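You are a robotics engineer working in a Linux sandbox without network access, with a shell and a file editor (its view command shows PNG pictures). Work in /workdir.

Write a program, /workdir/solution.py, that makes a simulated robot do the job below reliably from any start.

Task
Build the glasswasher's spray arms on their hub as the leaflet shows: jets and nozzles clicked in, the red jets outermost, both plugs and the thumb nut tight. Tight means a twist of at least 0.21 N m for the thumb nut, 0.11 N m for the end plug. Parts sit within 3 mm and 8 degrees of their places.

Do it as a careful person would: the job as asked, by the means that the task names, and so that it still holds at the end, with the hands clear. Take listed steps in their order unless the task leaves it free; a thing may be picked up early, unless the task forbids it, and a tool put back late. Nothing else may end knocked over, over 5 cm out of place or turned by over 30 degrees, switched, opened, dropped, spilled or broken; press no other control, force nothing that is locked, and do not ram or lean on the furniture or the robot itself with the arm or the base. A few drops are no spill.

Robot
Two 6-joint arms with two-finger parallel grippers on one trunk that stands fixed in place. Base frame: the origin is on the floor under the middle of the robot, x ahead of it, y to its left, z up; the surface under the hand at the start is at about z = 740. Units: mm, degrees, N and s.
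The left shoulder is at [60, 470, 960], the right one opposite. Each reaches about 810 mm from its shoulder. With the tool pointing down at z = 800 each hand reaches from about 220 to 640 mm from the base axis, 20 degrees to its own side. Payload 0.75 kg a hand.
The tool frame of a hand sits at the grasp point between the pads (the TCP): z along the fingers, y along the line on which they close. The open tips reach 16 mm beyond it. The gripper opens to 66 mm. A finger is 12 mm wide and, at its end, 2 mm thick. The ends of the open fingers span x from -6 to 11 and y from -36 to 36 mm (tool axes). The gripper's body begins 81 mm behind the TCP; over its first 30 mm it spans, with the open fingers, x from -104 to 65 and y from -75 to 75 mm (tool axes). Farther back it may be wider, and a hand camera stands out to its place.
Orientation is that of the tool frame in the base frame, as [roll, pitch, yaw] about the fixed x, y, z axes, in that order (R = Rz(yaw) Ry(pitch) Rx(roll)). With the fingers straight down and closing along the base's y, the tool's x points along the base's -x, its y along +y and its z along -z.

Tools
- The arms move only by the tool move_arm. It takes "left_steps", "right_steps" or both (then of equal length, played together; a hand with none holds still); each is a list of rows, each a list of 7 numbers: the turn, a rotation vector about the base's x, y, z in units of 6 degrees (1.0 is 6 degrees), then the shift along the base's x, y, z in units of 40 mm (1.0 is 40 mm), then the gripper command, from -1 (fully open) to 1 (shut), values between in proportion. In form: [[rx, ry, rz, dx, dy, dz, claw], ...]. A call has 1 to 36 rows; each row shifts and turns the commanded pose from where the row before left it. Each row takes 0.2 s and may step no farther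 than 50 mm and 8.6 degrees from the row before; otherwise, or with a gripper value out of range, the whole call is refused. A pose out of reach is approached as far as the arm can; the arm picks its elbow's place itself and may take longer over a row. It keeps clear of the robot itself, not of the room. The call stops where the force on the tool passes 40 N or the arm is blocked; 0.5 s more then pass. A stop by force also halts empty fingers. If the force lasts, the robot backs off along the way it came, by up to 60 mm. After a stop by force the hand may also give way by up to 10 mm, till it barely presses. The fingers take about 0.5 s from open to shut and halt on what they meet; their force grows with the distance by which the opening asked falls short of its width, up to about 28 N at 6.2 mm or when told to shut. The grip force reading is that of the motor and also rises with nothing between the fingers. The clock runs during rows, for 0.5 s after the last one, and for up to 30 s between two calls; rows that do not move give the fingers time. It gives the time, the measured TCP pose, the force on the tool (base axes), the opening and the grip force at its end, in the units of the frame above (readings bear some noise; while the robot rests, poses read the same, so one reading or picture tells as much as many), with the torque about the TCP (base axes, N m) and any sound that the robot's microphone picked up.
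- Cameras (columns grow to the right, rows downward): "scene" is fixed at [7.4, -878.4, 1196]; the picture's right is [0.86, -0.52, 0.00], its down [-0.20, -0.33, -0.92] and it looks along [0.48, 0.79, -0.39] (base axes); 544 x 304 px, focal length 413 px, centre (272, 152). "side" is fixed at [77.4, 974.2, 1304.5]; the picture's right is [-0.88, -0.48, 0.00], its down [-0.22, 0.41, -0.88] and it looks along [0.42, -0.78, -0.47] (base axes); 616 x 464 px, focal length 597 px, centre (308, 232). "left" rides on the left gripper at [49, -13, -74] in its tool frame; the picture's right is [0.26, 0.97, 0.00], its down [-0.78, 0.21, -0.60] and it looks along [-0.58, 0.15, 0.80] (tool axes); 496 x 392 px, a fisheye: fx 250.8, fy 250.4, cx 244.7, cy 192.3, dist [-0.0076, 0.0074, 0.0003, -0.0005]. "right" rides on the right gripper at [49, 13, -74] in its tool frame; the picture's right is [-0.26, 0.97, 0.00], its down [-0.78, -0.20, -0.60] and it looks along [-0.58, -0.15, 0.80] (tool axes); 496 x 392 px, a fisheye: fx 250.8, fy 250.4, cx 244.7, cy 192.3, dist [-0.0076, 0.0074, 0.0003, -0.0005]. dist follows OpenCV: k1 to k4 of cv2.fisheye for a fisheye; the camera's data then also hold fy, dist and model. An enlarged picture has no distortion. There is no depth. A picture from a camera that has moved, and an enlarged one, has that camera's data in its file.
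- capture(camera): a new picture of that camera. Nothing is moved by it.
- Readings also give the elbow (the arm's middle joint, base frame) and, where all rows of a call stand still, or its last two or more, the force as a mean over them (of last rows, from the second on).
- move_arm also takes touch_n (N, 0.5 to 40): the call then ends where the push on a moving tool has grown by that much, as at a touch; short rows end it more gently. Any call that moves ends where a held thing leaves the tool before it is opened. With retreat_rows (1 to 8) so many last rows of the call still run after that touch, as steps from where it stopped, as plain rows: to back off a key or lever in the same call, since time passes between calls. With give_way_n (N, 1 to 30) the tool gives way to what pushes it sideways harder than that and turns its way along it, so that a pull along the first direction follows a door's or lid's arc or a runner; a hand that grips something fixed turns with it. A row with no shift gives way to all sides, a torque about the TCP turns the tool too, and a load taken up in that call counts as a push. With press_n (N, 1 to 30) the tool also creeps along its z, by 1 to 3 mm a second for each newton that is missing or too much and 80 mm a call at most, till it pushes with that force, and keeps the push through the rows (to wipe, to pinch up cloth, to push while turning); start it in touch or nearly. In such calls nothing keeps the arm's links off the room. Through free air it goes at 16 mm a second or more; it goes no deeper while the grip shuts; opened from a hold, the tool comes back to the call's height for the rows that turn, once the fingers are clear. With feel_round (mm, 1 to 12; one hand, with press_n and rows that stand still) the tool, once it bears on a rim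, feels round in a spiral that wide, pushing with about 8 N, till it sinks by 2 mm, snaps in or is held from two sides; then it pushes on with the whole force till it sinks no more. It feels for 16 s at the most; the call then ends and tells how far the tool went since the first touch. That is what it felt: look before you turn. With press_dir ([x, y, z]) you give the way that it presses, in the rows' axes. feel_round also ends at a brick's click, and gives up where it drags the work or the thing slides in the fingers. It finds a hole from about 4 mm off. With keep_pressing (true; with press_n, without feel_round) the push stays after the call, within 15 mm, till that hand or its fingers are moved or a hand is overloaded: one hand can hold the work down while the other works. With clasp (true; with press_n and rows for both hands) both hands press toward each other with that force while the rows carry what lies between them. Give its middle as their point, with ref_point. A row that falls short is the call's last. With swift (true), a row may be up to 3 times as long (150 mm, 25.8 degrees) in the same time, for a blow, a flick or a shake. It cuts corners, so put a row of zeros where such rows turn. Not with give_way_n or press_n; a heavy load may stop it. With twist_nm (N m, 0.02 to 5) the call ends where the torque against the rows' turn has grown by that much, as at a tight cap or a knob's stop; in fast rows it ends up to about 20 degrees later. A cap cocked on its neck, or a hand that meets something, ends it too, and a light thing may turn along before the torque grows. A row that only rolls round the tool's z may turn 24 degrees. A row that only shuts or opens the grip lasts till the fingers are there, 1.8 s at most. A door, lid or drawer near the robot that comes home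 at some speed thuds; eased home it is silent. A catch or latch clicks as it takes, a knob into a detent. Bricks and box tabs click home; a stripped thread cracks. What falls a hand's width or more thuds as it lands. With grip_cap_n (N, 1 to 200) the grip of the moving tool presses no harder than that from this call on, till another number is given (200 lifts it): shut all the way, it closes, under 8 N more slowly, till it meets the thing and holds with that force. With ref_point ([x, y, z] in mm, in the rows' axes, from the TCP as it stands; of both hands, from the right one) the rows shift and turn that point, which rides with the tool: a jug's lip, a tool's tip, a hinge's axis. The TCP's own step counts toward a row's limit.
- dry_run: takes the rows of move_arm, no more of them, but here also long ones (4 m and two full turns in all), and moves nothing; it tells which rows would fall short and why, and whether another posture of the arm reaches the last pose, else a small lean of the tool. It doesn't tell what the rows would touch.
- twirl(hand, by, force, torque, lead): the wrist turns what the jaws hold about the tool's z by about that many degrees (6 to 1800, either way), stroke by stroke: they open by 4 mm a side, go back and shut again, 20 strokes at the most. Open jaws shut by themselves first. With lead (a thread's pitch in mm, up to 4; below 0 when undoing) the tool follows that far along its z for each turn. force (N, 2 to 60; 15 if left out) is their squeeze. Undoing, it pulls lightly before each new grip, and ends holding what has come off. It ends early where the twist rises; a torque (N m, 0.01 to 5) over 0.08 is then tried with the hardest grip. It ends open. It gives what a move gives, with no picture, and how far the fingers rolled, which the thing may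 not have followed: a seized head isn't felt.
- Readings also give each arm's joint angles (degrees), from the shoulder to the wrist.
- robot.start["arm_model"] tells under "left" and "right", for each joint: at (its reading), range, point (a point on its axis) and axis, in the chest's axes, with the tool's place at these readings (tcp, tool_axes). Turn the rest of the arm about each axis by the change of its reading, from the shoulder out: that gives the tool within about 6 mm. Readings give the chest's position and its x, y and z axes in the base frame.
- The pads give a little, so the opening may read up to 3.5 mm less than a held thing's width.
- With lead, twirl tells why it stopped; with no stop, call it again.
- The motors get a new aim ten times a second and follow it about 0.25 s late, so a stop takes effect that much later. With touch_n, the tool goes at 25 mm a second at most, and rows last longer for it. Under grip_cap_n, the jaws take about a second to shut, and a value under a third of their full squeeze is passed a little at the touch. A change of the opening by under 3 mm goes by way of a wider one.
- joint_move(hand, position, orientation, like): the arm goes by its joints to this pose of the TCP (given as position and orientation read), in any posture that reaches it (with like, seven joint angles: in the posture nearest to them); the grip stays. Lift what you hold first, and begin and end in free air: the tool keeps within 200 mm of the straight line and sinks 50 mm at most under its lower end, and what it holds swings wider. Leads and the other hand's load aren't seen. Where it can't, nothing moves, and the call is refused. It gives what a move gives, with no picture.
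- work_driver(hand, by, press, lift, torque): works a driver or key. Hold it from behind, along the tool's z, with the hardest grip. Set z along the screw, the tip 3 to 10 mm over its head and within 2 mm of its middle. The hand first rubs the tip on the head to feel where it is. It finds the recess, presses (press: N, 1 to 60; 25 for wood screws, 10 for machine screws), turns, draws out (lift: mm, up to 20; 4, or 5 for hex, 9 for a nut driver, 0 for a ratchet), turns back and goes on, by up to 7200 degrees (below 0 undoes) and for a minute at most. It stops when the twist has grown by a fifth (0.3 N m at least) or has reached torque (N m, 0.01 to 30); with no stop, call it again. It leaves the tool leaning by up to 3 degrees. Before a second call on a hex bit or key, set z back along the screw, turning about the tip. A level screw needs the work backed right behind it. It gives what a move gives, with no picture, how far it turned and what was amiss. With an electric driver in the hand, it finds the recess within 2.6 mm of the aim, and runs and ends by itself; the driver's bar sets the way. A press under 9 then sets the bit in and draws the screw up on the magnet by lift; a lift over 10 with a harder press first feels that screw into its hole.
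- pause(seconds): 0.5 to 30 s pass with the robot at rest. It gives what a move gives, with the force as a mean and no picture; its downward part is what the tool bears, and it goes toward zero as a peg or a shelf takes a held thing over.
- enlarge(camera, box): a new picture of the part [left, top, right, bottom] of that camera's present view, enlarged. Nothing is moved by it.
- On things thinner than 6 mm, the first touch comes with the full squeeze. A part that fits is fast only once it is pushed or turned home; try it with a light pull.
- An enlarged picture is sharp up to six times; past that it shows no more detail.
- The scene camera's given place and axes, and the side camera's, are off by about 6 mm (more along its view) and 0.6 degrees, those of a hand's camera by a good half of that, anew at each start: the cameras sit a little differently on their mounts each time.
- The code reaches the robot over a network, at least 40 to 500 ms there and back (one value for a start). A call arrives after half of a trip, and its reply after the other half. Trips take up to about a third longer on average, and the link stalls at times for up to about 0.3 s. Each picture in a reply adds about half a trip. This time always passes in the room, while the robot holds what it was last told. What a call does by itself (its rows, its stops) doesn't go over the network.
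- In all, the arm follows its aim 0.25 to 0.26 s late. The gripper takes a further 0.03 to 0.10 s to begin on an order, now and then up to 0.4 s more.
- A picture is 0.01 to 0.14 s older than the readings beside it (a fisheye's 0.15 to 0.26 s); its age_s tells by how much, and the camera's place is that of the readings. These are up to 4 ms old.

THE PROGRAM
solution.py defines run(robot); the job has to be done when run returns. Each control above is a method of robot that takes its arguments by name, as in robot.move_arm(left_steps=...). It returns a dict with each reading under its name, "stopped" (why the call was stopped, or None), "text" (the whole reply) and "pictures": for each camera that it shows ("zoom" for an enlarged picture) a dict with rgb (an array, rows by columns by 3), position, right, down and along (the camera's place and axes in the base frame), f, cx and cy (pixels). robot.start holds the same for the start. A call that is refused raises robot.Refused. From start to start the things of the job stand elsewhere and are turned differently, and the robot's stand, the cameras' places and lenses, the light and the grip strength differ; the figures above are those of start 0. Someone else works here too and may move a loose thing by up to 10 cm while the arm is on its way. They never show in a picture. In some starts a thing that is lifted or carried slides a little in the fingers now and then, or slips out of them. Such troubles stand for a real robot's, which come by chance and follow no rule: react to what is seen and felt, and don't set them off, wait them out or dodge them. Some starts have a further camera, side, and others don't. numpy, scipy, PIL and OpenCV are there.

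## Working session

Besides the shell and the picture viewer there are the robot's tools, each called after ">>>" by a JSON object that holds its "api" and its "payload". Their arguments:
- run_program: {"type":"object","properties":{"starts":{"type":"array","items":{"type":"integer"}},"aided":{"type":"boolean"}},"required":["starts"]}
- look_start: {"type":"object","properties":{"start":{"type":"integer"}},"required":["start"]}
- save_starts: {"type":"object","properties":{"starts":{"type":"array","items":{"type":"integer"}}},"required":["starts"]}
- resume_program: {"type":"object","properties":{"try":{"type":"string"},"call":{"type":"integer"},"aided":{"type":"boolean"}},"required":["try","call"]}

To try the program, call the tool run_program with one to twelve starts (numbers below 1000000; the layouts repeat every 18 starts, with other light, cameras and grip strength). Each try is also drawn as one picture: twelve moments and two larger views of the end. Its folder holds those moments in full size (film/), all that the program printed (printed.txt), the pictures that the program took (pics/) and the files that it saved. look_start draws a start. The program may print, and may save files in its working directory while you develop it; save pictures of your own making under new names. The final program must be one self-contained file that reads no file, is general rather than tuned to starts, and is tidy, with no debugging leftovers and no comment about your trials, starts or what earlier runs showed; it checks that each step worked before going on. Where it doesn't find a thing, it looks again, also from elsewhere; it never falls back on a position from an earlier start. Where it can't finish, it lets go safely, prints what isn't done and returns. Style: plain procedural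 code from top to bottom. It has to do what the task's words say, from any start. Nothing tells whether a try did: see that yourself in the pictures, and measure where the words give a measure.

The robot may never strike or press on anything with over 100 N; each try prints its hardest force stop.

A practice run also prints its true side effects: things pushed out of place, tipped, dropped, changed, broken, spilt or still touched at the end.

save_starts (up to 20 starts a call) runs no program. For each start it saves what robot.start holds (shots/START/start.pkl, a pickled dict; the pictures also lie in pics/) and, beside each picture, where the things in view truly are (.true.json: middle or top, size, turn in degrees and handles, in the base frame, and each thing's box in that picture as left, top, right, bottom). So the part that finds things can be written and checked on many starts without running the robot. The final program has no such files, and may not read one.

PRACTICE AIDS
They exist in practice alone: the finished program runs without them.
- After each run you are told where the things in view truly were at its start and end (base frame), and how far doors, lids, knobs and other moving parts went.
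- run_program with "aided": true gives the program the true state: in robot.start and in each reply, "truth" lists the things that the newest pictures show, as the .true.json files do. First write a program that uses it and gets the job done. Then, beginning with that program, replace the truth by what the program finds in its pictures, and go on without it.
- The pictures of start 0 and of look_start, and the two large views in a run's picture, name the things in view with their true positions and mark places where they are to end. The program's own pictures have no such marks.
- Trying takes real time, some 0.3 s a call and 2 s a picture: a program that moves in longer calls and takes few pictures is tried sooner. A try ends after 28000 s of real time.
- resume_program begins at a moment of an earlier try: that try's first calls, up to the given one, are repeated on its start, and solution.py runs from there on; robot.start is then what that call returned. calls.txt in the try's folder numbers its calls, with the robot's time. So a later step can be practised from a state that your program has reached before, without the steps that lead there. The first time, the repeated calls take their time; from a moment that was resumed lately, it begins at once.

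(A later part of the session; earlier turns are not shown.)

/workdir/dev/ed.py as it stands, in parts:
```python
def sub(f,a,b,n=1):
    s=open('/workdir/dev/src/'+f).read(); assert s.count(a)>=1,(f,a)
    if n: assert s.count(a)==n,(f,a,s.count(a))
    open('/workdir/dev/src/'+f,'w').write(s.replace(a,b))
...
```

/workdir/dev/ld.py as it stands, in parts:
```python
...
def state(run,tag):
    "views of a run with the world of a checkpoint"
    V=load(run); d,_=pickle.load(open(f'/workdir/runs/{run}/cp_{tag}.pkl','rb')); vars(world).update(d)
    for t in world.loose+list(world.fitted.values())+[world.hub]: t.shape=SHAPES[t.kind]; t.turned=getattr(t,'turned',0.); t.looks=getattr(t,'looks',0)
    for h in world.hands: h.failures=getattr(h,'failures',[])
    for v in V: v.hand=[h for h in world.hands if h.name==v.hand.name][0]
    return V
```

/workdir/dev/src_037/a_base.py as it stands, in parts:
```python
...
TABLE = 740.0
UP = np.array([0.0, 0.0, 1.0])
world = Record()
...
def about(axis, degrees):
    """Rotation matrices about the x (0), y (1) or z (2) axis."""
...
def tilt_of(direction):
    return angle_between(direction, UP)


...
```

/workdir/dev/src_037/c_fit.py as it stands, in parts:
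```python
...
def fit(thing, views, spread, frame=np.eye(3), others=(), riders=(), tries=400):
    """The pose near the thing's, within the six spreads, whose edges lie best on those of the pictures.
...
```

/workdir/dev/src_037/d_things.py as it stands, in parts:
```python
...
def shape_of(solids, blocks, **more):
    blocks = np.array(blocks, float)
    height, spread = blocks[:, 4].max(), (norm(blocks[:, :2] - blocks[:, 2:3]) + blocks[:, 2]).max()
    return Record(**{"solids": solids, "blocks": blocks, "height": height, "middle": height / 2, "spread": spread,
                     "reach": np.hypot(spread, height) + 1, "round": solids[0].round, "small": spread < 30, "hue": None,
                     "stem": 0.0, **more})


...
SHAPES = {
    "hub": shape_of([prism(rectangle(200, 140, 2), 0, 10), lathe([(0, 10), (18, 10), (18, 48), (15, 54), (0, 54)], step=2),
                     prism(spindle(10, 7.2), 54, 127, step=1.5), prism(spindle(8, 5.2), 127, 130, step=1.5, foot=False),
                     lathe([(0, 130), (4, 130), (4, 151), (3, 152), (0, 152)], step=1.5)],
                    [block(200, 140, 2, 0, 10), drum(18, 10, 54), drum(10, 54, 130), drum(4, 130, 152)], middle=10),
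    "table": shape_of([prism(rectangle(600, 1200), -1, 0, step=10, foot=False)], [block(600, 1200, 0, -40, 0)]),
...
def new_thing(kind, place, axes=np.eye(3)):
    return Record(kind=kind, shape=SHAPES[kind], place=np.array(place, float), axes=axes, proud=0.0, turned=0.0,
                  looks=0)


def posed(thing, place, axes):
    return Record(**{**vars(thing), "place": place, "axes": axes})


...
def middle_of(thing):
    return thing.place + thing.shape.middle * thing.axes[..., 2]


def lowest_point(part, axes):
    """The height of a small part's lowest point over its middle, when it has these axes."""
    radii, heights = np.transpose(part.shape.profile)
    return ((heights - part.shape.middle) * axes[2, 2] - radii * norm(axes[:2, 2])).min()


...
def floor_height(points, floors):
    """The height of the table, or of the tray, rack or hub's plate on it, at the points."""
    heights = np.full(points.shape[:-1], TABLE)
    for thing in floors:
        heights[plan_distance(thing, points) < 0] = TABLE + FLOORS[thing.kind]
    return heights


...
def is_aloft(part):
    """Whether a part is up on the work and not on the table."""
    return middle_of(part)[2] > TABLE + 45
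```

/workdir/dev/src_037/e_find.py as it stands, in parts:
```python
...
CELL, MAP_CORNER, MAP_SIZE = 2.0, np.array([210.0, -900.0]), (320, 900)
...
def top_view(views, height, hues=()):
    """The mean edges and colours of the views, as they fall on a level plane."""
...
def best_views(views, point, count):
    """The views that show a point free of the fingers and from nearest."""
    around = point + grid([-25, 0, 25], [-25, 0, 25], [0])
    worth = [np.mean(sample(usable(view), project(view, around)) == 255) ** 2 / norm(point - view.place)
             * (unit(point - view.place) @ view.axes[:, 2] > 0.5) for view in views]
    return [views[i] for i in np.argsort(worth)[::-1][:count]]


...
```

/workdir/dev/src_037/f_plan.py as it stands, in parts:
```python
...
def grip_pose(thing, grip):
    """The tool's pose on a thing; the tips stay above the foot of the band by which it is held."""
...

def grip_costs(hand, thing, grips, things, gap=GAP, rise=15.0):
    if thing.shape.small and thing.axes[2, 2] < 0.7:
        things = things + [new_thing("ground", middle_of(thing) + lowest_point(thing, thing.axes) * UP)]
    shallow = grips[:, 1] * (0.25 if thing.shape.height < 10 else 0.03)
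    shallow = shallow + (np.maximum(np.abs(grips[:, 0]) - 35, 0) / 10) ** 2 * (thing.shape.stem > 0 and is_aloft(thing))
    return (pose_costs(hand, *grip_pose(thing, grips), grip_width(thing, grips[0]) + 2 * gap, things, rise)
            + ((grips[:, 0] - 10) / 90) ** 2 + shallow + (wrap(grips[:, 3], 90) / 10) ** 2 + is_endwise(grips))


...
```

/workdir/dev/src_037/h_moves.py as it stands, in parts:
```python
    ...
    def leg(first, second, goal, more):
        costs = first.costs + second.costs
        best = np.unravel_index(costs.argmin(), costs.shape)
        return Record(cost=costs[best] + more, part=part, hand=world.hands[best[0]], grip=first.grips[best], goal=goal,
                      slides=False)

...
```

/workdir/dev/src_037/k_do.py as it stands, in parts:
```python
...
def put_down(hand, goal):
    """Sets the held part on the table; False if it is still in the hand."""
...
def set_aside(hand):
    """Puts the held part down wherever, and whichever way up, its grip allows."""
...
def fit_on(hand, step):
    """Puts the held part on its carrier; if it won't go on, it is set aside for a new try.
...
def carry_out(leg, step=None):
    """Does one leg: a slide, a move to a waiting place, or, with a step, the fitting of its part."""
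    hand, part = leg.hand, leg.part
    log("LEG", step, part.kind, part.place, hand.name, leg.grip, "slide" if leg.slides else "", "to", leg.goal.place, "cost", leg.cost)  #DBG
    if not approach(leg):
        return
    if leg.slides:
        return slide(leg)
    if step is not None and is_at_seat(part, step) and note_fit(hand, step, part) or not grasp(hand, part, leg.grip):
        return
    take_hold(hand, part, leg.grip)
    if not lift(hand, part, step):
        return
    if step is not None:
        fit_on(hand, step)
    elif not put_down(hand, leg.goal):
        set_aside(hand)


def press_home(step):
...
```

View /workdir/runs/037_start80/film.png

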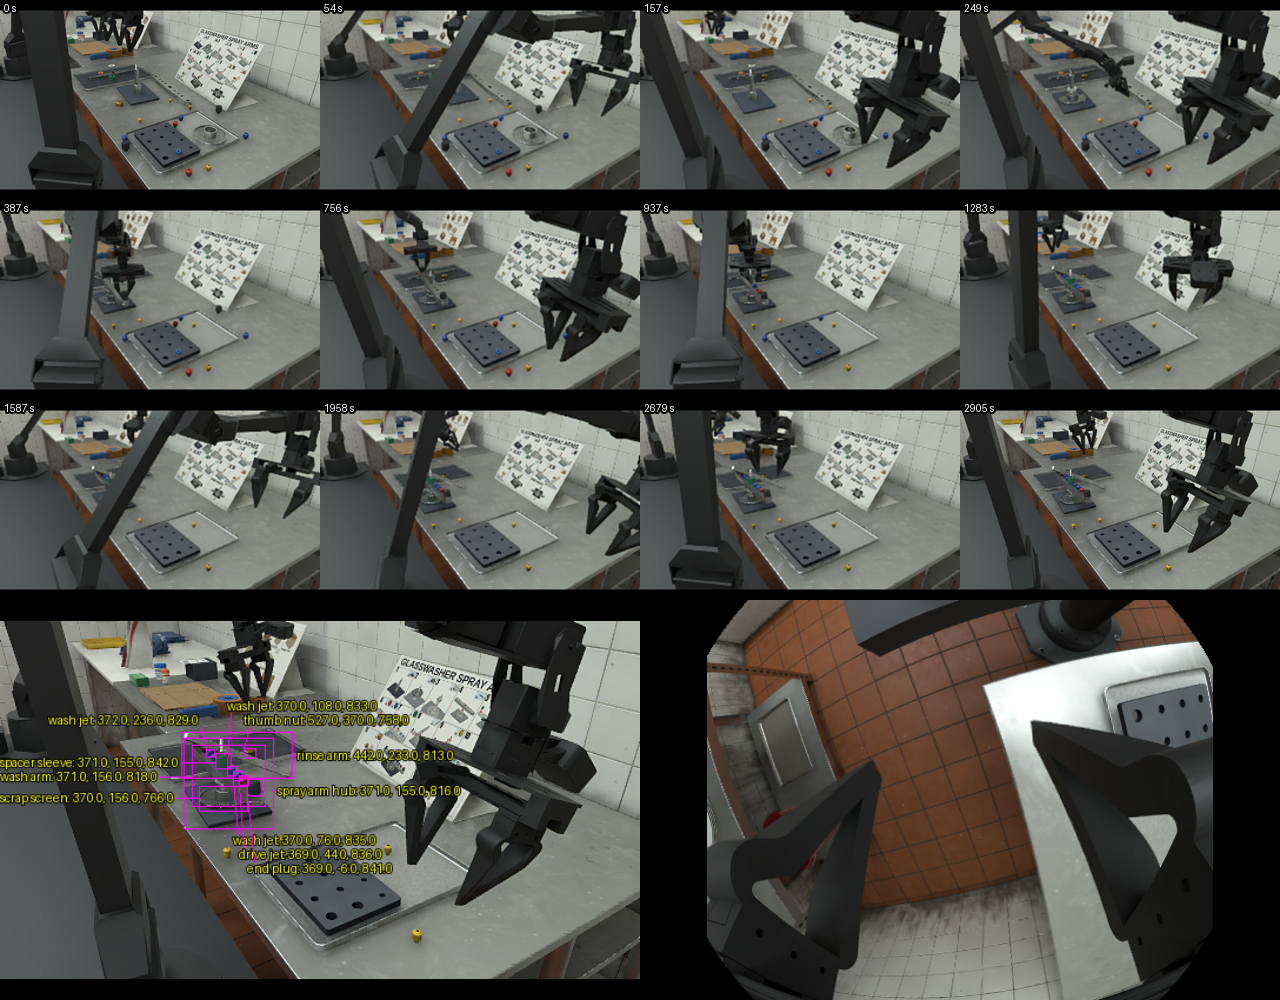

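```bash
cd /workdir; grep -H "LOST" runs/0{27,28,29,30,31,32,33,34,37}_start*/log.txt | cut -c1-140; ls -d runs/0{28,29,33,37}_start* | wc -l; cat dev/src/c_fit.py
```

```text
runs/028_start20/log.txt:1785.5 LOST nozzle [ 369.6 -102.   900.2]
runs/028_start23/log.txt:1821.3 LOST thumb nut [496.7 253.7 897.1]
runs/029_start27/log.txt: 369.2 LOST bearing ring [616.2 468.7 832.6]
runs/029_start27/log.txt: 462.2 LOST bearing ring [604.8 465.  833.1]
runs/029_start27/log.txt: 551.9 LOST bearing ring [593.1 454.4 834. ]
runs/029_start27/log.txt: 644.2 LOST bearing ring [522.  297.1 890.7]
runs/029_start27/log.txt:1618.1 LOST bearing ring [545.1 355.9 885.6]
runs/029_start30/log.txt:1045.7 LOST red jet [384.8 253.7 846. ]
runs/029_start33/log.txt: 929.5 LOST rinse arm [465.3 232.  913. ]
runs/029_start36/log.txt: 289.3 LOST scrap screen [480.3 -83.  792.4]
runs/033_start46/log.txt: 508.0 LOST scrap screen [417.8 183.4 952.9]
runs/033_start49/log.txt:1587.7 LOST thrust washer [453.9 162.7 896. ]
runs/037_start80/log.txt:1145.0 LOST rinse arm [380.  164.4 943.9]
45
# ---------------------------------------------------------------- solids

def circle(radius, x=0.0, y=0.0, count=32):
    return [x, y] + radius * heading(np.arange(count) * 360 / count)[:, :2]


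def rectangle(length, width, corner=0.01):
    arcs = [heading(np.linspace(start, start + 90, 5))[:, :2] * corner
            + np.sign(heading(start + 45)[:2]) * [length / 2 - corner, width / 2 - corner] for start in range(0, 360, 90)]
    return np.vstack(arcs)


def edge_of(outline, height, step):
    """Evenly spaced points and their tangents along a closed outline at a height."""
    loop = np.vstack([outline, outline[:1]])
    lengths = np.r_[0, np.cumsum(norm(np.diff(loop, axis=0)) + 1e-9)]
    count = max(20, int(lengths[-1] / step))
    at = (np.arange(count) + 0.5) * lengths[-1] / count
    points = np.c_[along(loop, lengths, at), np.full(count, height)]
    ahead = along(loop, lengths, at + 0.45 * min(2, at[0])) - along(loop, lengths, at - 0.45 * min(2, at[0]))
    return np.hstack([points, unit(np.c_[ahead, np.zeros(count)])])


def section(outlines, cell):
    """A raster of the area inside the first outline and outside the others."""
    corner = outlines[0].min(0) - 2 * cell
    raster = np.zeros(((outlines[0].max(0) - corner) / cell + 3).astype(int)[::-1], np.uint8)
    cv2.fillPoly(raster, [np.round((outline - corner) / cell * 16).astype(np.int32) for outline in outlines], 1, shift=4)
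    return Record(raster=cv2.erode(raster, np.ones((3, 3))), corner=corner, cell=cell)


def lathe(profile, marks=(), step=2.5, smooth=()):
    """A solid of revolution from its (radius, height) outline; marks are further circles on its surface."""
    profile = np.array(profile, float)
    circles = [point for i, point in enumerate(profile) if point[0] > 0 and i not in smooth] + list(marks)
    walls = [(a, b) for a, b in zip(profile[:-1], profile[1:]) if b[1] - a[1] > 1.5 and min(a[0], b[0]) > 0]
    return Record(round=True, walls=walls, step=step, section=section([profile - [0.5, 0] * (profile[:, :1] == 0)], 0.15),
                  edges=np.vstack([edge_of(circle(radius, count=96), height, step) for radius, height in circles]))


def veil(profile):
    """A solid of revolution that shows no edges and only hides things, under a sheet too thin for that."""
    return Record(round=True, walls=[], section=section([profile], 0.15), edges=np.zeros((0, 6)))


def prism(outline, low, high, holes=(), step=4.0, foot=True):
    """An upright solid with holes that open at its top."""
    edges = [edge_of(outline, high, step)] + [edge_of(hole, high, step / 2) for hole in holes]
    return Record(round=False, walls=[], low=low, high=high, section=section([outline], 0.3),
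                  edges=np.vstack(edges + [edge_of(outline, low, 2 * step)] * foot))


def inside(solid, points):
    flat = np.stack([norm(points[..., :2]), points[..., 2]], -1) if solid.round else points[..., :2]
    cut = solid.section
    cells = np.clip(np.round((flat - cut.corner) / cut.cell).astype(int), 0, np.array(cut.raster.shape[::-1]) - 1)
    filled = cut.raster[cells[..., 1], cells[..., 0]] > 0
    return filled if solid.round else filled & (points[..., 2] > solid.low + 0.1) & (points[..., 2] < solid.high - 0.1)


def outline_seen_from(solid, eye):
    """The solid's edges, and the lines along which its round walls turn away from the eye."""
    edges = [solid.edges]
    for (r0, z0), (r1, z1) in solid.walls:
        cosine = (r0 + (r1 - r0) / (z1 - z0) * (eye[2] - z0)) / (norm(eye[:2]) + 1e-9)
        share = np.linspace(0, 1, int((z1 - z0) / solid.step * 2) + 3)[1:-1, None]
        for side in (-1, 1) if abs(cosine) < 1 else ():
            out = heading(bearing(eye) + side * np.degrees(np.arccos(cosine)))
            foot, line = r0 * out + z0 * UP, (r1 - r0) * out + (z1 - z0) * UP
            edges.append(np.hstack([foot + share * line, 0 * share + unit(line)]))
    return np.vstack(edges)


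def hidden(points, eye, things):
    """Which points lie behind one of the things, as seen from the eye."""
    strides = np.r_[0.6, 1.2, 2, 3, 4.5, 6, 8, 10, 12.5, 15:40:3, 42:270:6]
    line = points[:, None] + strides[:, None] * unit(eye - points)[:, None]
    covered = np.zeros(len(points), bool)
    for thing in things:
        near = norm(line - thing.place) < thing.shape.reach
        local, filled = (line[near] - thing.place) @ thing.axes, np.zeros(near.shape, bool)
        filled[near] = np.any([inside(solid, local) for solid in thing.shape.solids], 0)
        covered |= filled.any(1)
    return covered


def sample(image, pixels):
    """Image values between pixels, for an array of pixels of any shape."""
    flat = pixels.reshape(-1, 2).astype(np.float32)
    padded = np.resize(flat, (len(flat) // 1000 + 1, 1000, 2))
    values = cv2.remap(image, padded, None, cv2.INTER_LINEAR, borderMode=cv2.BORDER_CONSTANT)
    return values.reshape((-1,) + image.shape[2:])[:len(flat)].reshape(pixels.shape[:-1] + image.shape[2:])


def visible_edges(thing, view, things):
    """Edge points of the thing that none of the things hides, their pixels and the edges' normals in the picture."""
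    eye = (view.place - thing.place) @ thing.axes
    edges = np.vstack([outline_seen_from(solid, eye) for solid in thing.shape.solids])
    points, tangents = thing.place + edges[:, :3] @ thing.axes.T, edges[:, 3:] @ thing.axes.T
    pixels = project(view, points)
    shown = (sample(usable(view), pixels) == 255) & ((points - view.place) @ view.axes[:, 2] > 20)
    shown[shown] = ~hidden(points[shown], view.place, things)
    ahead = unit(project(view, points[shown] + 0.1 * tangents[shown]) - pixels[shown])
    return points[shown], pixels[shown], ahead[:, ::-1] * [1, -1]


# ---------------------------------------------------------------- fitting shapes to pictures

def brightness(rgb):
    """Colours on a scale on which a change of light is about a shift."""
    return np.log(rgb.astype(np.float32) + 25)


def edge_field(image, faint):
    """Each pixel's edge strength from 0 to 1, as a vector at twice the angle of the edge's normal."""
    dx, dy = (cv2.Scharr(image, -1, *order, scale=1 / 32).reshape(image.shape[:2] + (-1,)) for order in ((1, 0), (0, 1)))
    xx, yy, xy = (dx * dx).mean(2), (dy * dy).mean(2), (dx * dy).mean(2)
    return np.dstack([xx - yy, 2 * xy]) / (xx + yy + faint ** 2)[..., None]


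def doubled(normals):
    return np.stack([normals[..., 0] ** 2 - normals[..., 1] ** 2, 2 * normals[..., 0] * normals[..., 1]], -1)


def usable(view):
    if not hasattr(view, "usable"):
        view.usable = clear_of_fingers(view, 0.9)
    return view.usable


def prepare(view):
    if not hasattr(view, "field"):
        view.smooth = cv2.GaussianBlur(brightness(view.rgb), (0, 0), 1.1 if view.lens.dist is None else 0.6)
        slope = cv2.Scharr(view.smooth, -1, 1, 0, scale=1 / 32)
        view.faint = max(0.003, 3.5 * float(np.median(np.abs(slope[usable(view) > 0])))) if usable(view).any() else 1.0
        view.field = edge_field(view.smooth, 2 * view.faint) * (usable(view) > 0)[..., None]


def moved(thing, change, frame, pivot):
    """The thing shifted along and turned about the frame's axes, by mm and degrees."""
    rotation = turn(frame @ change[3:])
    return Record(**{**vars(thing), "axes": rotation @ thing.axes,
                     "place": pivot + frame @ change[:3] + rotation @ (thing.place - pivot)})


def pixel_slopes(view, points, pixels, frame, pivot):
    """How the pixels move with each of the six ways of moving."""
    steps = [np.broadcast_to(axis, points.shape) for axis in frame.T]
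    steps += [np.cross(np.radians(axis), points - pivot) for axis in frame.T]
    return np.stack([(project(view, points + 0.05 * step) - pixels) / 0.05 for step in steps], -1)


def nearest_edges(view, pixels, normals, reach):
    """Distance along each normal to the most likely edge of the picture, and that edge's strength."""
    offsets = np.arange(-reach - 1, reach + 1.1, 0.5)
    line = pixels[:, None] + offsets[:, None] * normals[:, None]
    profile = sum(sample(view.smooth, line + side * normals[:, None, ::-1] * [1, -1]) for side in (-1.5, 0, 1.5)) / 3
    slope = np.sqrt(((profile[:, 2:] - profile[:, :-2]) ** 2).mean(2))
    before, here, after = slope[:, :-2], slope[:, 1:-1], slope[:, 2:]
    strength = here ** 2 / (here ** 2 + (1.5 * view.faint) ** 2) * ((here >= before) & (here > after))
    strength = strength * (sample(usable(view), line[:, 2:-2]) > 127)
    best = (strength * here ** 0.3 * np.exp(-(offsets[2:-2] / reach) ** 2)).argmax(1)[:, None]
    before, here, after, strength = (np.take_along_axis(a, best, 1)[:, 0] for a in (before, here, after, strength))
    between = np.clip((before - after) / np.minimum(2 * (before - 2 * here + after), -1e-9), -0.5, 0.5)
    return offsets[2:-2][best[:, 0]] + 0.5 * between, strength


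def fit(thing, views, spread, frame=np.eye(3), others=(), riders=(), tries=400):
    """The pose near the thing's, within the six spreads, whose edges lie best on those of the pictures.

    Others may hide it, riders move with it. Returns a copy of the thing; its support is the share of the
    edge points that found an edge.
    """
    spread, total = np.array(spread, float) + 1e-4, np.zeros(6)
    pivot, others, chance = thing.place + thing.shape.middle * thing.axes[:, 2], list(others), np.random.default_rng(0)
    for view in views:
        prepare(view)

    def look():
        group, seen = [moved(member, total, frame, pivot) for member in (thing, *riders)], []
        for view in views:
            points, pixels, normals = map(np.vstack, zip(*[visible_edges(member, view, group + others) for member in group]))
            if len(points) > 8:
                seen.append((view, pixels, normals, pixel_slopes(view, points, pixels, frame, pivot + frame @ total[:3])))
        return seen

    width = np.diag(spread)
    for stage in range(7 if tries else 0):
        if stage in (0, 2, 4):
            seen, centre = look(), total.copy()
        guesses = total + np.vstack([np.zeros(6), chance.normal(size=(tries * (3 if stage == 0 else 1), 6)) @ width])
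        score, count = np.zeros(len(guesses)), 1
        for view, pixels, normals, slopes in seen:
            stride = len(pixels) * len(seen) // 500 + 1
            pixels, normals, slopes = pixels[::stride], normals[::stride], slopes[::stride]
            blur = np.clip(0.2 * np.sqrt((((normals[:, None] @ slopes)[:, 0] @ width.T) ** 2).sum(1).mean()), 0.6, 6)
            field = cv2.GaussianBlur(view.field, (0, 0), blur) * max(1.0, blur / 2)
            at = pixels + np.einsum("nij,gj->gni", slopes, guesses - centre, optimize=True)
            score, count = score + np.einsum("gni,ni->g", sample(field, at), doubled(normals)), count + len(pixels)
        order = np.argsort(0.002 * ((guesses / spread) ** 2).sum(1) - score / count)
        total, elite = guesses[order[0]], guesses[order[:16]]
        width = np.linalg.cholesky((elite - total).T @ (elite - total) / 32 + 0.12 * width.T @ width).T
    support, count = 0.0, 0
    for reach in (4, 3, 2.5, 2):
        seen = look()
        if not seen:
            break
        found = [nearest_edges(view, pixels, normals, reach) for view, pixels, normals, _ in seen]
        gaps, strength = (np.concatenate(column) for column in zip(*found))
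        slopes, step = np.vstack([(normals[:, None] @ slopes)[:, 0] for *_, normals, slopes in seen]), np.zeros(6)
        for _ in range(5):
            weight = strength / (1 + ((gaps - slopes @ step) / (0.4 * reach)) ** 2) ** 2
            normal = slopes.T @ (weight[:, None] * slopes) / 4 + np.diag(spread ** -2.0)
            step = np.linalg.solve(normal, slopes.T @ (weight * gaps) / 4 - total / spread ** 2)
        total, count = total + step, len(gaps)
        support = float(np.mean(strength * np.exp(-((gaps - slopes @ step) / 1.5) ** 2)))
    result = moved(thing, total, frame, pivot)
    result.support, result.count = support, count
    debug_fit([moved(member, total, frame, pivot) for member in (thing, *riders)], views, others)  #DBG
    return result
```

View /workdir/dev/o.png

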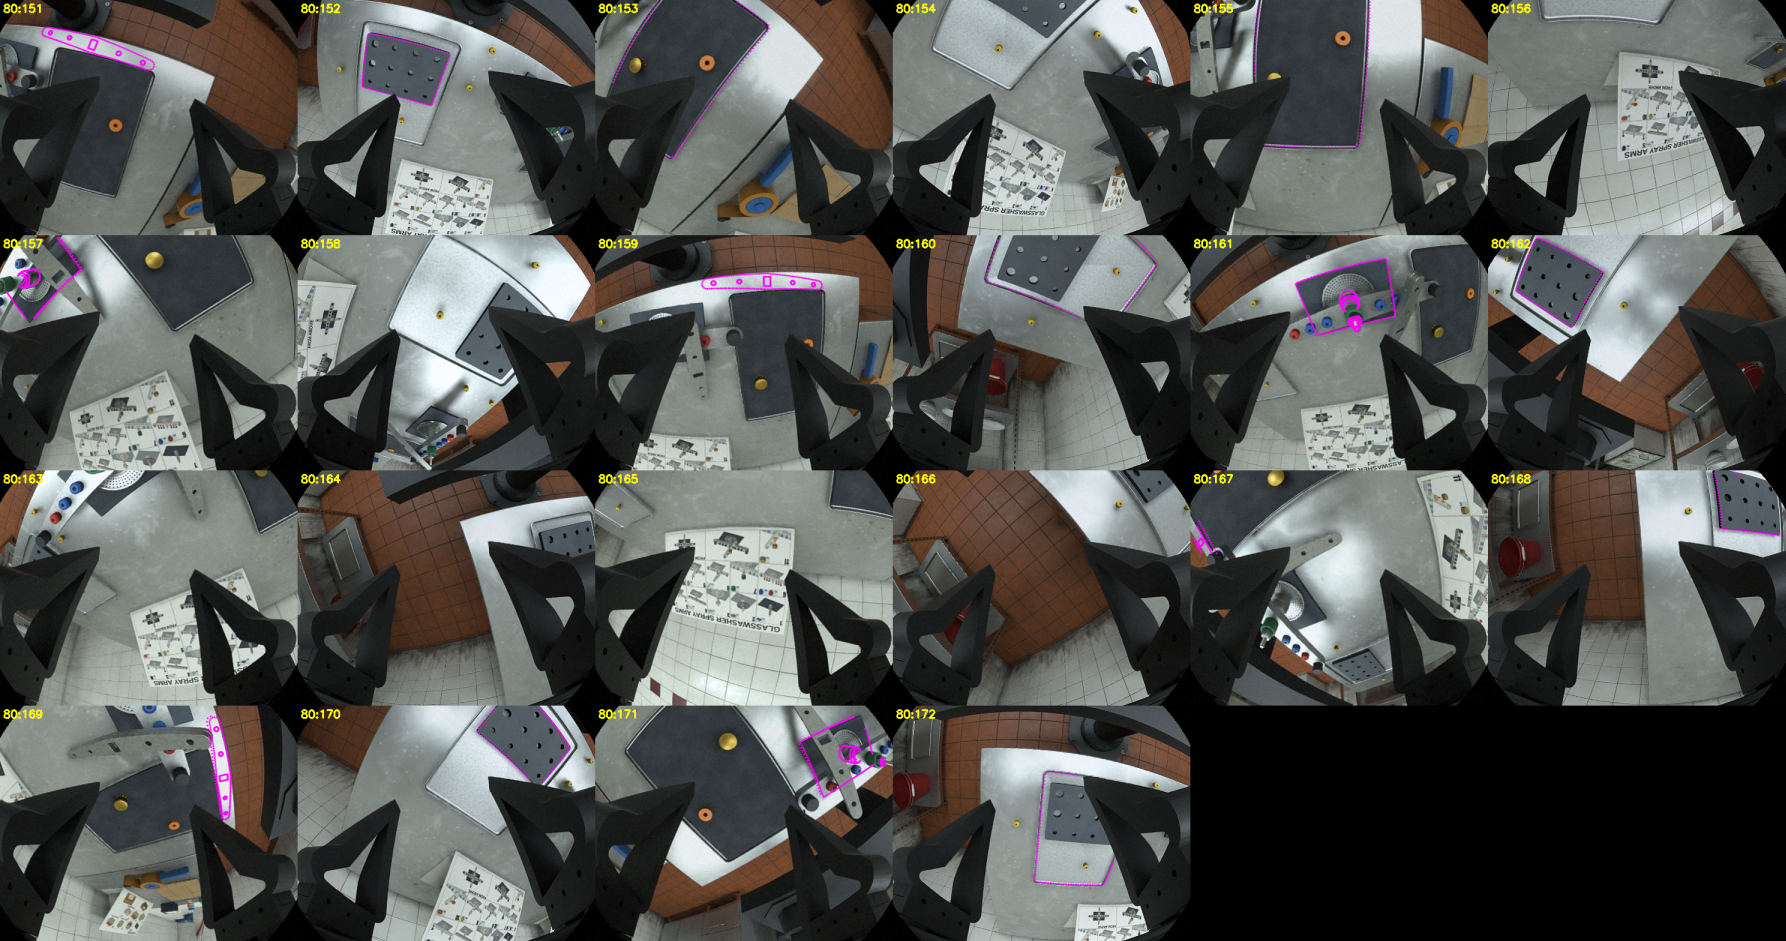

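```bash
cd /workdir; grep -v glide runs/037_start84/log.txt | awk '$1>1220 && $1<1750' | grep -E "LEG|inspect|RETRY|aside|grip |UNSET|route" | cut -c1-170 | head -60; echo; grep -v glide runs/037_start85/log.txt | awk '$1>640 && $1<900' | grep -E "LEG|inspect|RETRY|aside|grip |UNSET|route" | cut -c1-170 | head -40; grep -h "outline.*\(arm\|screen\|ring\)" runs/037_start*/log.txt | awk '$1<100' | awk '{print $3,$4,$5}' | sort | awk '{a[$1" "$2]=a[$1" "$2]" "$3} END{for(k in a)print k,a[k]}'
```

```text
1221.5 LEG 16 nozzle [630. -52. 740.] right [37.5  3.5 36.   0. ]  to [269.  161.2 863.8] cost 2.97
1233.5   inspect nozzle v 188 [634.  -62.5 747.5] d [  4.  -10.5   7.5] tilt 89.98 sup 0.73 0.83
1233.5 LEG None nozzle [634.  -62.5 747.5] right [120.    3.5  60.   12. ]  to [282.5 -42.5 747. ] cost 35.81
1247.3   inspect nozzle v 189 [633.2 -62.3 747.5] d [-0.9  0.1 -0. ] tilt 89.98 sup 0.72 0.86
1256.6 LEG None nozzle [633.2 -62.3 747.5] right [135.    3.5  72.   12. ]  to [297.5 -57.5 747. ] cost 37.41
1267.6   inspect nozzle v 190 [633.6 -58.1 751.3] d [0.4 4.2 3.8] tilt 101.69 sup 0.37 0.77
1267.6 LEG None nozzle [633.6 -58.1 751.3] right [-127.5    3.5  228.     0. ]  to [297.5 -57.5 747. ] cost 39.6
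1285.5   inspect nozzle v 191 [634.1 -64.3 747.4] d [ 0.5 -6.2 -4. ] tilt 90.7 sup 0.71 0.93
1285.5 LEG None nozzle [634.1 -64.3 747.4] right [135.    3.5  72.   12. ]  to [297.5 -57.5 747. ] cost 36.75
1303.6   inspect nozzle v 192 [632.5 -58.4 751.2] d [-1.6  5.9  3.8] tilt 105.22 sup 0.38 0.82
1303.6 LEG None nozzle [632.5 -58.4 751.2] right [135.    3.5  48.    0. ]  to [297.5 -57.5 747. ] cost 40.07
1318.3   inspect nozzle v 193 [633.5 -62.4 747.6] d [ 1.  -4.  -3.6] tilt 89.95 sup 0.71 0.84
1318.3 LEG None nozzle [633.5 -62.4 747.6] right [135.    3.5  72.   12. ]  to [297.5 -57.5 747. ] cost 36.85
1332.6   inspect nozzle v 194 [633.1 -58.2 751.6] d [-0.4  4.1  4. ] tilt 104.68 sup 0.35 0.85
1332.6 LEG None nozzle [633.1 -58.2 751.6] right [135.    3.5  36.  -12. ]  to [297.5 -57.5 747. ] cost 39.59
1346.7   inspect nozzle v 195 [633.3 -62.3 747.3] d [ 0.2 -4.1 -4.3] tilt 90.08 sup 0.72 0.84
1346.7 LEG None nozzle [633.3 -62.3 747.3] right [135.    3.5  72.   12. ]  to [297.5 -57.5 747. ] cost 36.85
1361.4   inspect nozzle v 196 [630.9 -60.1 750.9] d [-2.3  2.3  3.6] tilt 100.82 sup 0.44 0.83
1361.4 LEG None nozzle [630.9 -60.1 750.9] right [142.5   3.5  72.    6. ]  to [ 519.5 -150.   751. ] cost 39.61
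1374.7   inspect nozzle v 197 [633.4 -62.1 748.1] d [ 2.4 -2.  -2.8] tilt 89.65 sup 0.66 0.88
1374.7 LEG None nozzle [633.4 -62.1 748.1] right [-127.5    3.5  252.   -12. ]  to [297.5 -57.5 747. ] cost 36.12
1392.9   inspect nozzle v 198 [634.  -63.9 746.6] d [ 0.6 -1.8 -1.5] tilt 90.01 sup 0.8 0.9
1399.5   grip 12.6 21.6
1414.2   inspect nozzle v 200 [296.3 -57.5 747.6] d [-1.9 -0.9 -1.4] tilt 90.46 sup 0.79 0.9
1414.2 LEG None nozzle [296.3 -57.5 747.6] left [  0.    1.5 336.   90. ]  to [282.5 -42.5 747. ] cost 16.28
1433.7   inspect nozzle v 201 [295.  -56.1 746.7] d [-1.3  1.4 -0.9] tilt 90.17 sup 0.66 0.91
1443.8   grip 20.2 22.0
1461.0   inspect nozzle v 203 [281.1 -41.9 747.4] d [-0.2  0.6 -0.5] tilt 90.03 sup 0.75 0.93
1461.0 LEG 16 nozzle [281.1 -41.9 747.4] right [-45.    3.5 240.    0. ]  to [269.  161.2 863.8] cost 7.01
1482.9   inspect nozzle v 204 [280.5 -40.6 748.4] d [-0.5  1.3  1.1] tilt 90.67 sup 0.82 0.75
1492.6   grip 13.0 21.7
1525.4 LEG 17 thrust washer [512. 670. 740.] left [ 7.5  0.  24.   0. ]  to [384.4 154.1 871.6] cost 1.42
1537.0   inspect thrust washer v 217 [515.1 677.8 740.1] d [3.1 7.8 0.1] tilt 2.33 sup 0.8 0.95
1544.5   grip 28.8 21.8
1567.7 LEG 18 thumb nut [ 660. -128.  740.] right [37.5  0.  24.   0. ]  to [383.9 155.1 879.8] cost 2.92
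1579.1   inspect thumb nut v 224 [ 663.4 -126.5  741.2] d [3.4 1.5 1.2] tilt 0.5 sup 0.88 0.9
1584.7   grip 31.3 22.0

 642.5 LEG None end plug [ 338. -410.  740.] right [ 0.  0. 12.  0.]  to [340. -30. 740.] cost 4.79
 651.9   inspect end plug v 106 [ 349.1 -407.2  735.3] d [11.1  2.8 -4.7] tilt 22.96 sup 0.85 0.69
 651.9 LEG None end plug [ 349.1 -407.2  735.3] right [-22.5   0.   12.    0. ]  to [340. -30. 740.] cost 5.76
 654.8   inspect end plug v 107 [ 348.7 -406.8  735.4] d [-0.4  0.4  0.1] tilt 22.59 sup 0.86 0.77
 662.1   grip 23.8 33.0
 674.4   inspect end plug v 109 [325.8 -20.2 770.4] d [-11.1  12.5  33.4] tilt 170.21 sup 0.6 0.67
 674.4 LEG None end plug [325.8 -20.2 770.4] right [135.    3.5 108.    0. ]  to [351.5 -41.5 752.5] cost 26.89
 685.9   inspect end plug v 110 [324.4 -17.8 771.8] d [-1.4  2.4  1.4] tilt 178.21 sup 0.66 0.77
 685.9 LEG None end plug [324.4 -17.8 771.8] right [142.5   0.   36.    0. ]  to [ 558.5 -228.5  756.5] cost 24.35
 696.2   inspect end plug v 111 [324.6 -19.4 770.3] d [ 0.2 -1.7 -1.5] tilt 176.77 sup 0.71 0.5
 702.5   grip 23.5 33.6
 717.0   inspect end plug v 113 [ 574.6 -244.9  756.1] d [ 15.4 -17.7  -1.8] tilt 82.59 sup 0.67 0.74
 717.0 LEG None end plug [ 574.6 -244.9  756.1] right [ 37.5   0.  168.    0. ]  to [340. -30. 740.] cost 7.61
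 730.4   inspect end plug v 114 [ 558.7 -227.6  755.1] d [-15.9  17.2  -1.1] tilt 90.09 sup 0.66 0.9
 730.4 LEG None end plug [ 558.7 -227.6  755.1] right [52.5  0.  60.  12. ]  to [340. -30. 740.] cost 11.87
 744.1   inspect end plug v 115 [ 558.5 -227.   754.7] d [-0.2  0.7 -0.3] tilt 89.23 sup 0.66 0.89
 751.8   grip 23.5 33.2
 771.3   inspect end plug v 118 [338.8 -27.7 739.7] d [-1.   0.8 -3.1] tilt 0.17 sup 0.69 0.78
 771.3 LEG 4 end plug [338.8 -27.7 739.7] left [ 15.   0. 324.   0.]  to [545.2 297.7 816. ] cost 0.65
 784.3   inspect end plug v 119 [340.3 -29.7 739.6] d [ 1.5 -2.1 -0.2] tilt 0.6 sup 0.75 0.85
 791.0   grip 23.5 33.0
rinse arm  0.67 0.69 0.72 0.72 0.73 0.74 0.75 0.75 0.76 0.77 0.78 0.79
bearing ring  0.57 0.75 0.76 0.77 0.8 0.8 0.81 0.82 0.83 0.83 0.87 0.88
wash arm  0.35 0.51 0.53 0.55 0.67 0.7 0.71 0.72 0.74 0.75 0.75 0.76
scrap screen  0.5 0.51 0.51 0.52 0.52 0.54 0.55 0.55 0.56 0.56 0.56 0.57
```

```bash
cd /workdir; cat dev/ed.py; cat > /tmp/e.py <<'E'
exec(open('/workdir/dev/ed.py').read())
sub('g_act.py' if 'def grip_costs' in open('/workdir/dev/src/g_act.py').read() else 'f_plan.py','''    if thing.shape.small and thing.axes[2, 2] < 0.7:
        things = things + [new_thing("ground", middle_of(thing) + lowest_point(thing, thing.axes) * UP)]
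''','''    """What each grip costs; a small part rests on a floor, even if it was measured a little too high or too low."""
    if thing.shape.small and thing.shape.profile and (thing.axes[2, 2] < 0.7 or not is_aloft(thing)):
        foot = middle_of(thing) + lowest_point(thing, thing.axes) * UP
        sunk = np.clip(floor_height(foot, world.trays) - foot[2], 0, 6) * UP
        thing, things = posed(thing, thing.place + sunk, thing.axes), things + [new_thing("ground", foot + sunk)]
''',1)
sub('d_things.py','''"stem": 0.0, **more})''','''"stem": 0.0, "profile": (), **more})''',1)
sub('k_do.py','''    if step is not None:
        fit_on(hand, step)
    elif not put_down(hand, leg.goal):
        set_aside(hand)
''','''    if step is not None:
        return fit_on(hand, step)
    if not put_down(hand, leg.goal):
        set_aside(hand)
    hand.failures.append(grip_pose(hand.source, leg.grip))  # so that a leg that was of no use isn't repeated
''',1)
E
python3 /tmp/e.py; OMP_NUM_THREADS=1 python3 dev/t_76.py | cut -c1-200; cat dev/t_plan.py
```

```text
def sub(f,a,b,n=1):
    s=open('/workdir/dev/src/'+f).read(); assert s.count(a)>=1,(f,a)
    if n: assert s.count(a)==n,(f,a,s.count(a))
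    open('/workdir/dev/src/'+f,'w').write(s.replace(a,b))
def put(f,name,text):
    "replace the top-level def"
    import re
    s=open('/workdir/dev/src/'+f).read(); a=s.index('def '+name+'('); m=re.compile(r'\n\n\n(?=\S)|\n*\Z').search(s,a)
    open('/workdir/dev/src/'+f,'w').write(s[:a]+text.strip('\n')+s[m.start():])
[ 549.1 -414.9  743.4] [ 0.3 -0.9 -0. ] [558.  50. 740.] [array([521.9, 425.1, 737.8]), array([ 460.6, -280.3,  739.6]), array([ 396.3, -280.2,  743.1])] [740.]
0 [([0.0, 1.5, 24.0, -90.0], np.float64(1.3)), ([90.0, 0.0, 288.0, 0.0], np.float64(1.4)), ([0.0, 0.0, 24.0, -90.0], np.float64(1.7)), ([90.0, 3.5, 288.0, 0.0], np.float64(1.8)), ([97.5, 0.0, 288.0, 0
    right [-37.5   3.5 108.   -6. ] [284.5  87.7 858.8] 0.2831833538267116 7.571288706905454
1 [([0.0, 1.5, 24.0, -90.0], np.float64(1.3)), ([90.0, 0.0, 288.0, 0.0], np.float64(1.4)), ([0.0, 0.0, 24.0, -90.0], np.float64(1.7)), ([90.0, 3.5, 288.0, 0.0], np.float64(1.8)), ([97.5, 0.0, 288.0, 0
    right [-37.5   3.5 108.   -6. ] [284.5  87.7 858.8] 0.2831833538267116 7.571288706905454
2 [([0.0, 1.5, 24.0, -90.0], np.float64(1.3)), ([90.0, 0.0, 288.0, 0.0], np.float64(1.4)), ([0.0, 0.0, 24.0, -90.0], np.float64(1.7)), ([90.0, 3.5, 288.0, 0.0], np.float64(1.8)), ([97.5, 0.0, 288.0, 0
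    right [-37.5   3.5 108.   -6. ] [284.5  87.7 858.8] 0.2831833538267116 7.571288706905454
3.6 [([0.0, 1.5, 24.0, -90.0], np.float64(1.3)), ([90.0, 0.0, 288.0, 0.0], np.float64(1.4)), ([0.0, 0.0, 24.0, -90.0], np.float64(1.7)), ([90.0, 3.5, 288.0, 0.0], np.float64(1.8)), ([97.5, 0.0, 288.0,
    right [-37.5   3.5 108.   -6. ] [284.5  87.7 858.8] 0.2831833538267116 7.571288706905454
exec(open('dev/ld.py').read())
L=log
def nm(leg): return (f"{leg.hand.name[0]}{'S' if leg.slides else ''}{leg.grip[0]:.0f}{'+' if leg.grip[1] else ''}{'r' if leg.grip[3] else ''}" if hasattr(leg,'hand') else '')+f":{leg.cost:.0f}"
for s in map(int,sys.argv[1].split(',')):
    load(f'sv{s}'); cached_survey(s); t0=time.time(); log=lambda *a:0; site=choose_site(); o=f'{s} {world.hub.place[:2].round()} {bearing(world.hub.axes[:,0]):.0f} -> {site[:2].round()} c{site_costs(site[None])[0]:.1f} '; av=keep_out(site)
    for k in range(10):
        I=in_the_way(av)
        if not I: break
        leg=min((plan_way(part,None,av) for part in I),key=lambda l:l.cost); o+=f'{leg.part.kind[:4] if hasattr(leg,"part") else [p.kind for p in I]}/{nm(leg)} '
        if not np.isfinite(leg.cost): break
        move_to(leg.part,leg.goal)
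    while norm(site-world.hub.place)>5:
        b=plan_hub_slide(site); o+=f'| {nm(b)} '
        if not np.isfinite(b.cost): break
        world.hub.place=b.goal.place
    world.hub.place=site; av=keep_out(site); o+='\n    '
    for step in range(len(STEPS)):
      for k in range(6):
        seat=seat_of(step)
        leg,part=min(((plan_way(p,seat,av),p) for p in world.loose if p.kind==seat.kind),key=lambda a:a[0].cost)
        if leg.cost>4.5 or k or leg.goal is not seat: o+=('' if k else f' [{step}]')+nm(leg)
        if not np.isfinite(leg.cost) or leg.goal is seat: break
        move_to(leg.part,leg.goal); o+='>'
      world.loose=[t for t in world.loose if t is not part]; world.fitted[step]=seat
    print(o,'t%.0f'%(time.time()-t0),flush=True)
```

```bash
cd /workdir; cat > dev/t_prop.py <<'E'
exec(open('/workdir/dev/ld.py').read())
V=state('037_start80',11); world.reading={}
views=V[151:173]
def top_outline(kind):
    solid = SHAPES[kind].solids[0]
    level = 8.3 if kind == "scrap screen" else solid.edges[:, 2].max()
    return solid.edges[(np.abs(solid.edges[:, 2] - level) < 0.1) & (solid.edges[:, 0] < 200)]
t0=time.time()
levels=np.arange(746,926,6)
stack=np.array([top_view(views,h)["edges"] for h in levels]); print(time.time()-t0)
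stack=gaussian_filter1d(gaussian_filter1d(stack,1.1,1),1.1,2)
kind='rinse arm'; shape=SHAPES[kind]; outline=top_outline(kind); outline=outline[::len(outline)//110+1]; print(len(outline))
R=90
stack=np.pad(stack,((0,0),(200,200),(200,200)))
win=np.lib.stride_tricks.sliding_window_view(stack,(2*R,2*R),(1,2))[...,::2,::2]
corner=world.hub.place[:2]-R*CELL
found=[]
for yaw,(pitch,rise) in [(y,p) for y in range(0,360,3) for p in [(p,0) for p in range(4,46,4)]+[(0,r) for r in range(12,130,6) if y<180]]:
    axes=about(2,yaw)@about(1,pitch); z=TABLE+rise+shape.spread*np.sin(np.radians(pitch))
    pts=outline[:,:3]@axes.T+np.r_[corner,z]; tan=outline[:,3:]@axes.T
    i,j=(((pts[:,:2]-MAP_CORNER)/CELL).round().astype(int)+200).T; k=np.clip(((pts[:,2]-levels[0])/6).round().astype(int),0,len(levels)-1)
    w=-(tan[:,0]-1j*tan[:,1])**2
    sc=np.tensordot(w.astype(np.complex64),win[k,i,j],1).real/len(outline)
    a,b=np.unravel_index(sc.argmax(),sc.shape); found.append((float(sc[a,b]),yaw,pitch,rise,np.r_[corner+2*CELL*np.array([a,b]),z],axes))
found.sort(key=lambda f:-f[0]); print(time.time()-t0)
for f in found[:12]:
    t=new_thing(kind,f[4],f[5]); vs=best_views(views,middle_of(t),5); r=fit(t,vs,[3,3,4,6,2,2],t.axes,[world.hub,*world.fitted.values()],tries=300)
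    print(f[:5],'->',middle_of(r),tilt_of(r.axes[:,2]),r.support,r.count)
print(time.time()-t0)
E
OMP_NUM_THREADS=1 python3 dev/t_prop.py & (OMP_NUM_THREADS=1 python3 dev/t_plan.py 0,1,2,3,4,5,6,7,8,10,11,12,13,14,15,16,17 > /tmp/plan_new.txt 2>&1 &) ; wait
```

```text
17.549190282821655
87
20.07398509979248
(0.24424469470977783, 90, 0, 120, array([229.6,  48.5, 860. ])) -> [231.2  50.  870.3] 0.471713612155342 0.4047485712307703 426
(0.2419281005859375, 87, 4, 0, array([281.6, 336.5, 749.8])) -> [282.3 339.8 760.3] 8.880604664588924 0.2465109374020605 1184
(0.24101272225379944, 90, 0, 114, array([229.6,  44.5, 854. ])) -> [229.4  45.2 861.8] 0.883752962412317 0.39681043043921843 446
(0.2398427575826645, 90, 0, 126, array([233.6,  52.5, 866. ])) -> [231.5  50.7 870.8] 1.3862069433433728 0.4117471396096755 424
(0.23842282593250275, 90, 0, 66, array([253.6,  24.5, 806. ])) -> [252.8  22.2 818.1] 7.91988257216465 0.32466088256953785 870
(0.2372792512178421, 90, 0, 54, array([253.6,  32.5, 794. ])) -> [253.3  35.4 801.8] 2.46194906348058 0.3434176058403761 981
(0.23727202415466309, 87, 0, 108, array([285.6, 216.5, 848. ])) -> [283.7 215.1 852. ] 1.5943413272739662 0.24019523238808316 786
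(0.2362961322069168, 87, 0, 102, array([285.6, 220.5, 842. ])) -> [283.1 220.6 844.8] 1.7852445928162242 0.25167683169199195 800
(0.23589105904102325, 90, 0, 72, array([253.6,  24.5, 812. ])) -> [252.8  22.2 818.8] 4.855797981342364 0.30052285226487235 857
(0.23497554659843445, 90, 0, 102, array([289.6, 336.5, 842. ])) -> [288.2 339.1 849. ] 6.082104056417035 0.21438586903371173 1042
(0.23466090857982635, 90, 0, 90, array([281.6, 224.5, 830. ])) -> [281.9 224.8 840.6] 4.266823012065362 0.26822478193959765 800
(0.23433800041675568, 90, 0, 96, array([285.6, 272.5, 836. ])) -> [283.8 274.4 840.6] 8.526483533455671 0.22287919665435338 993
23.182361602783203
```

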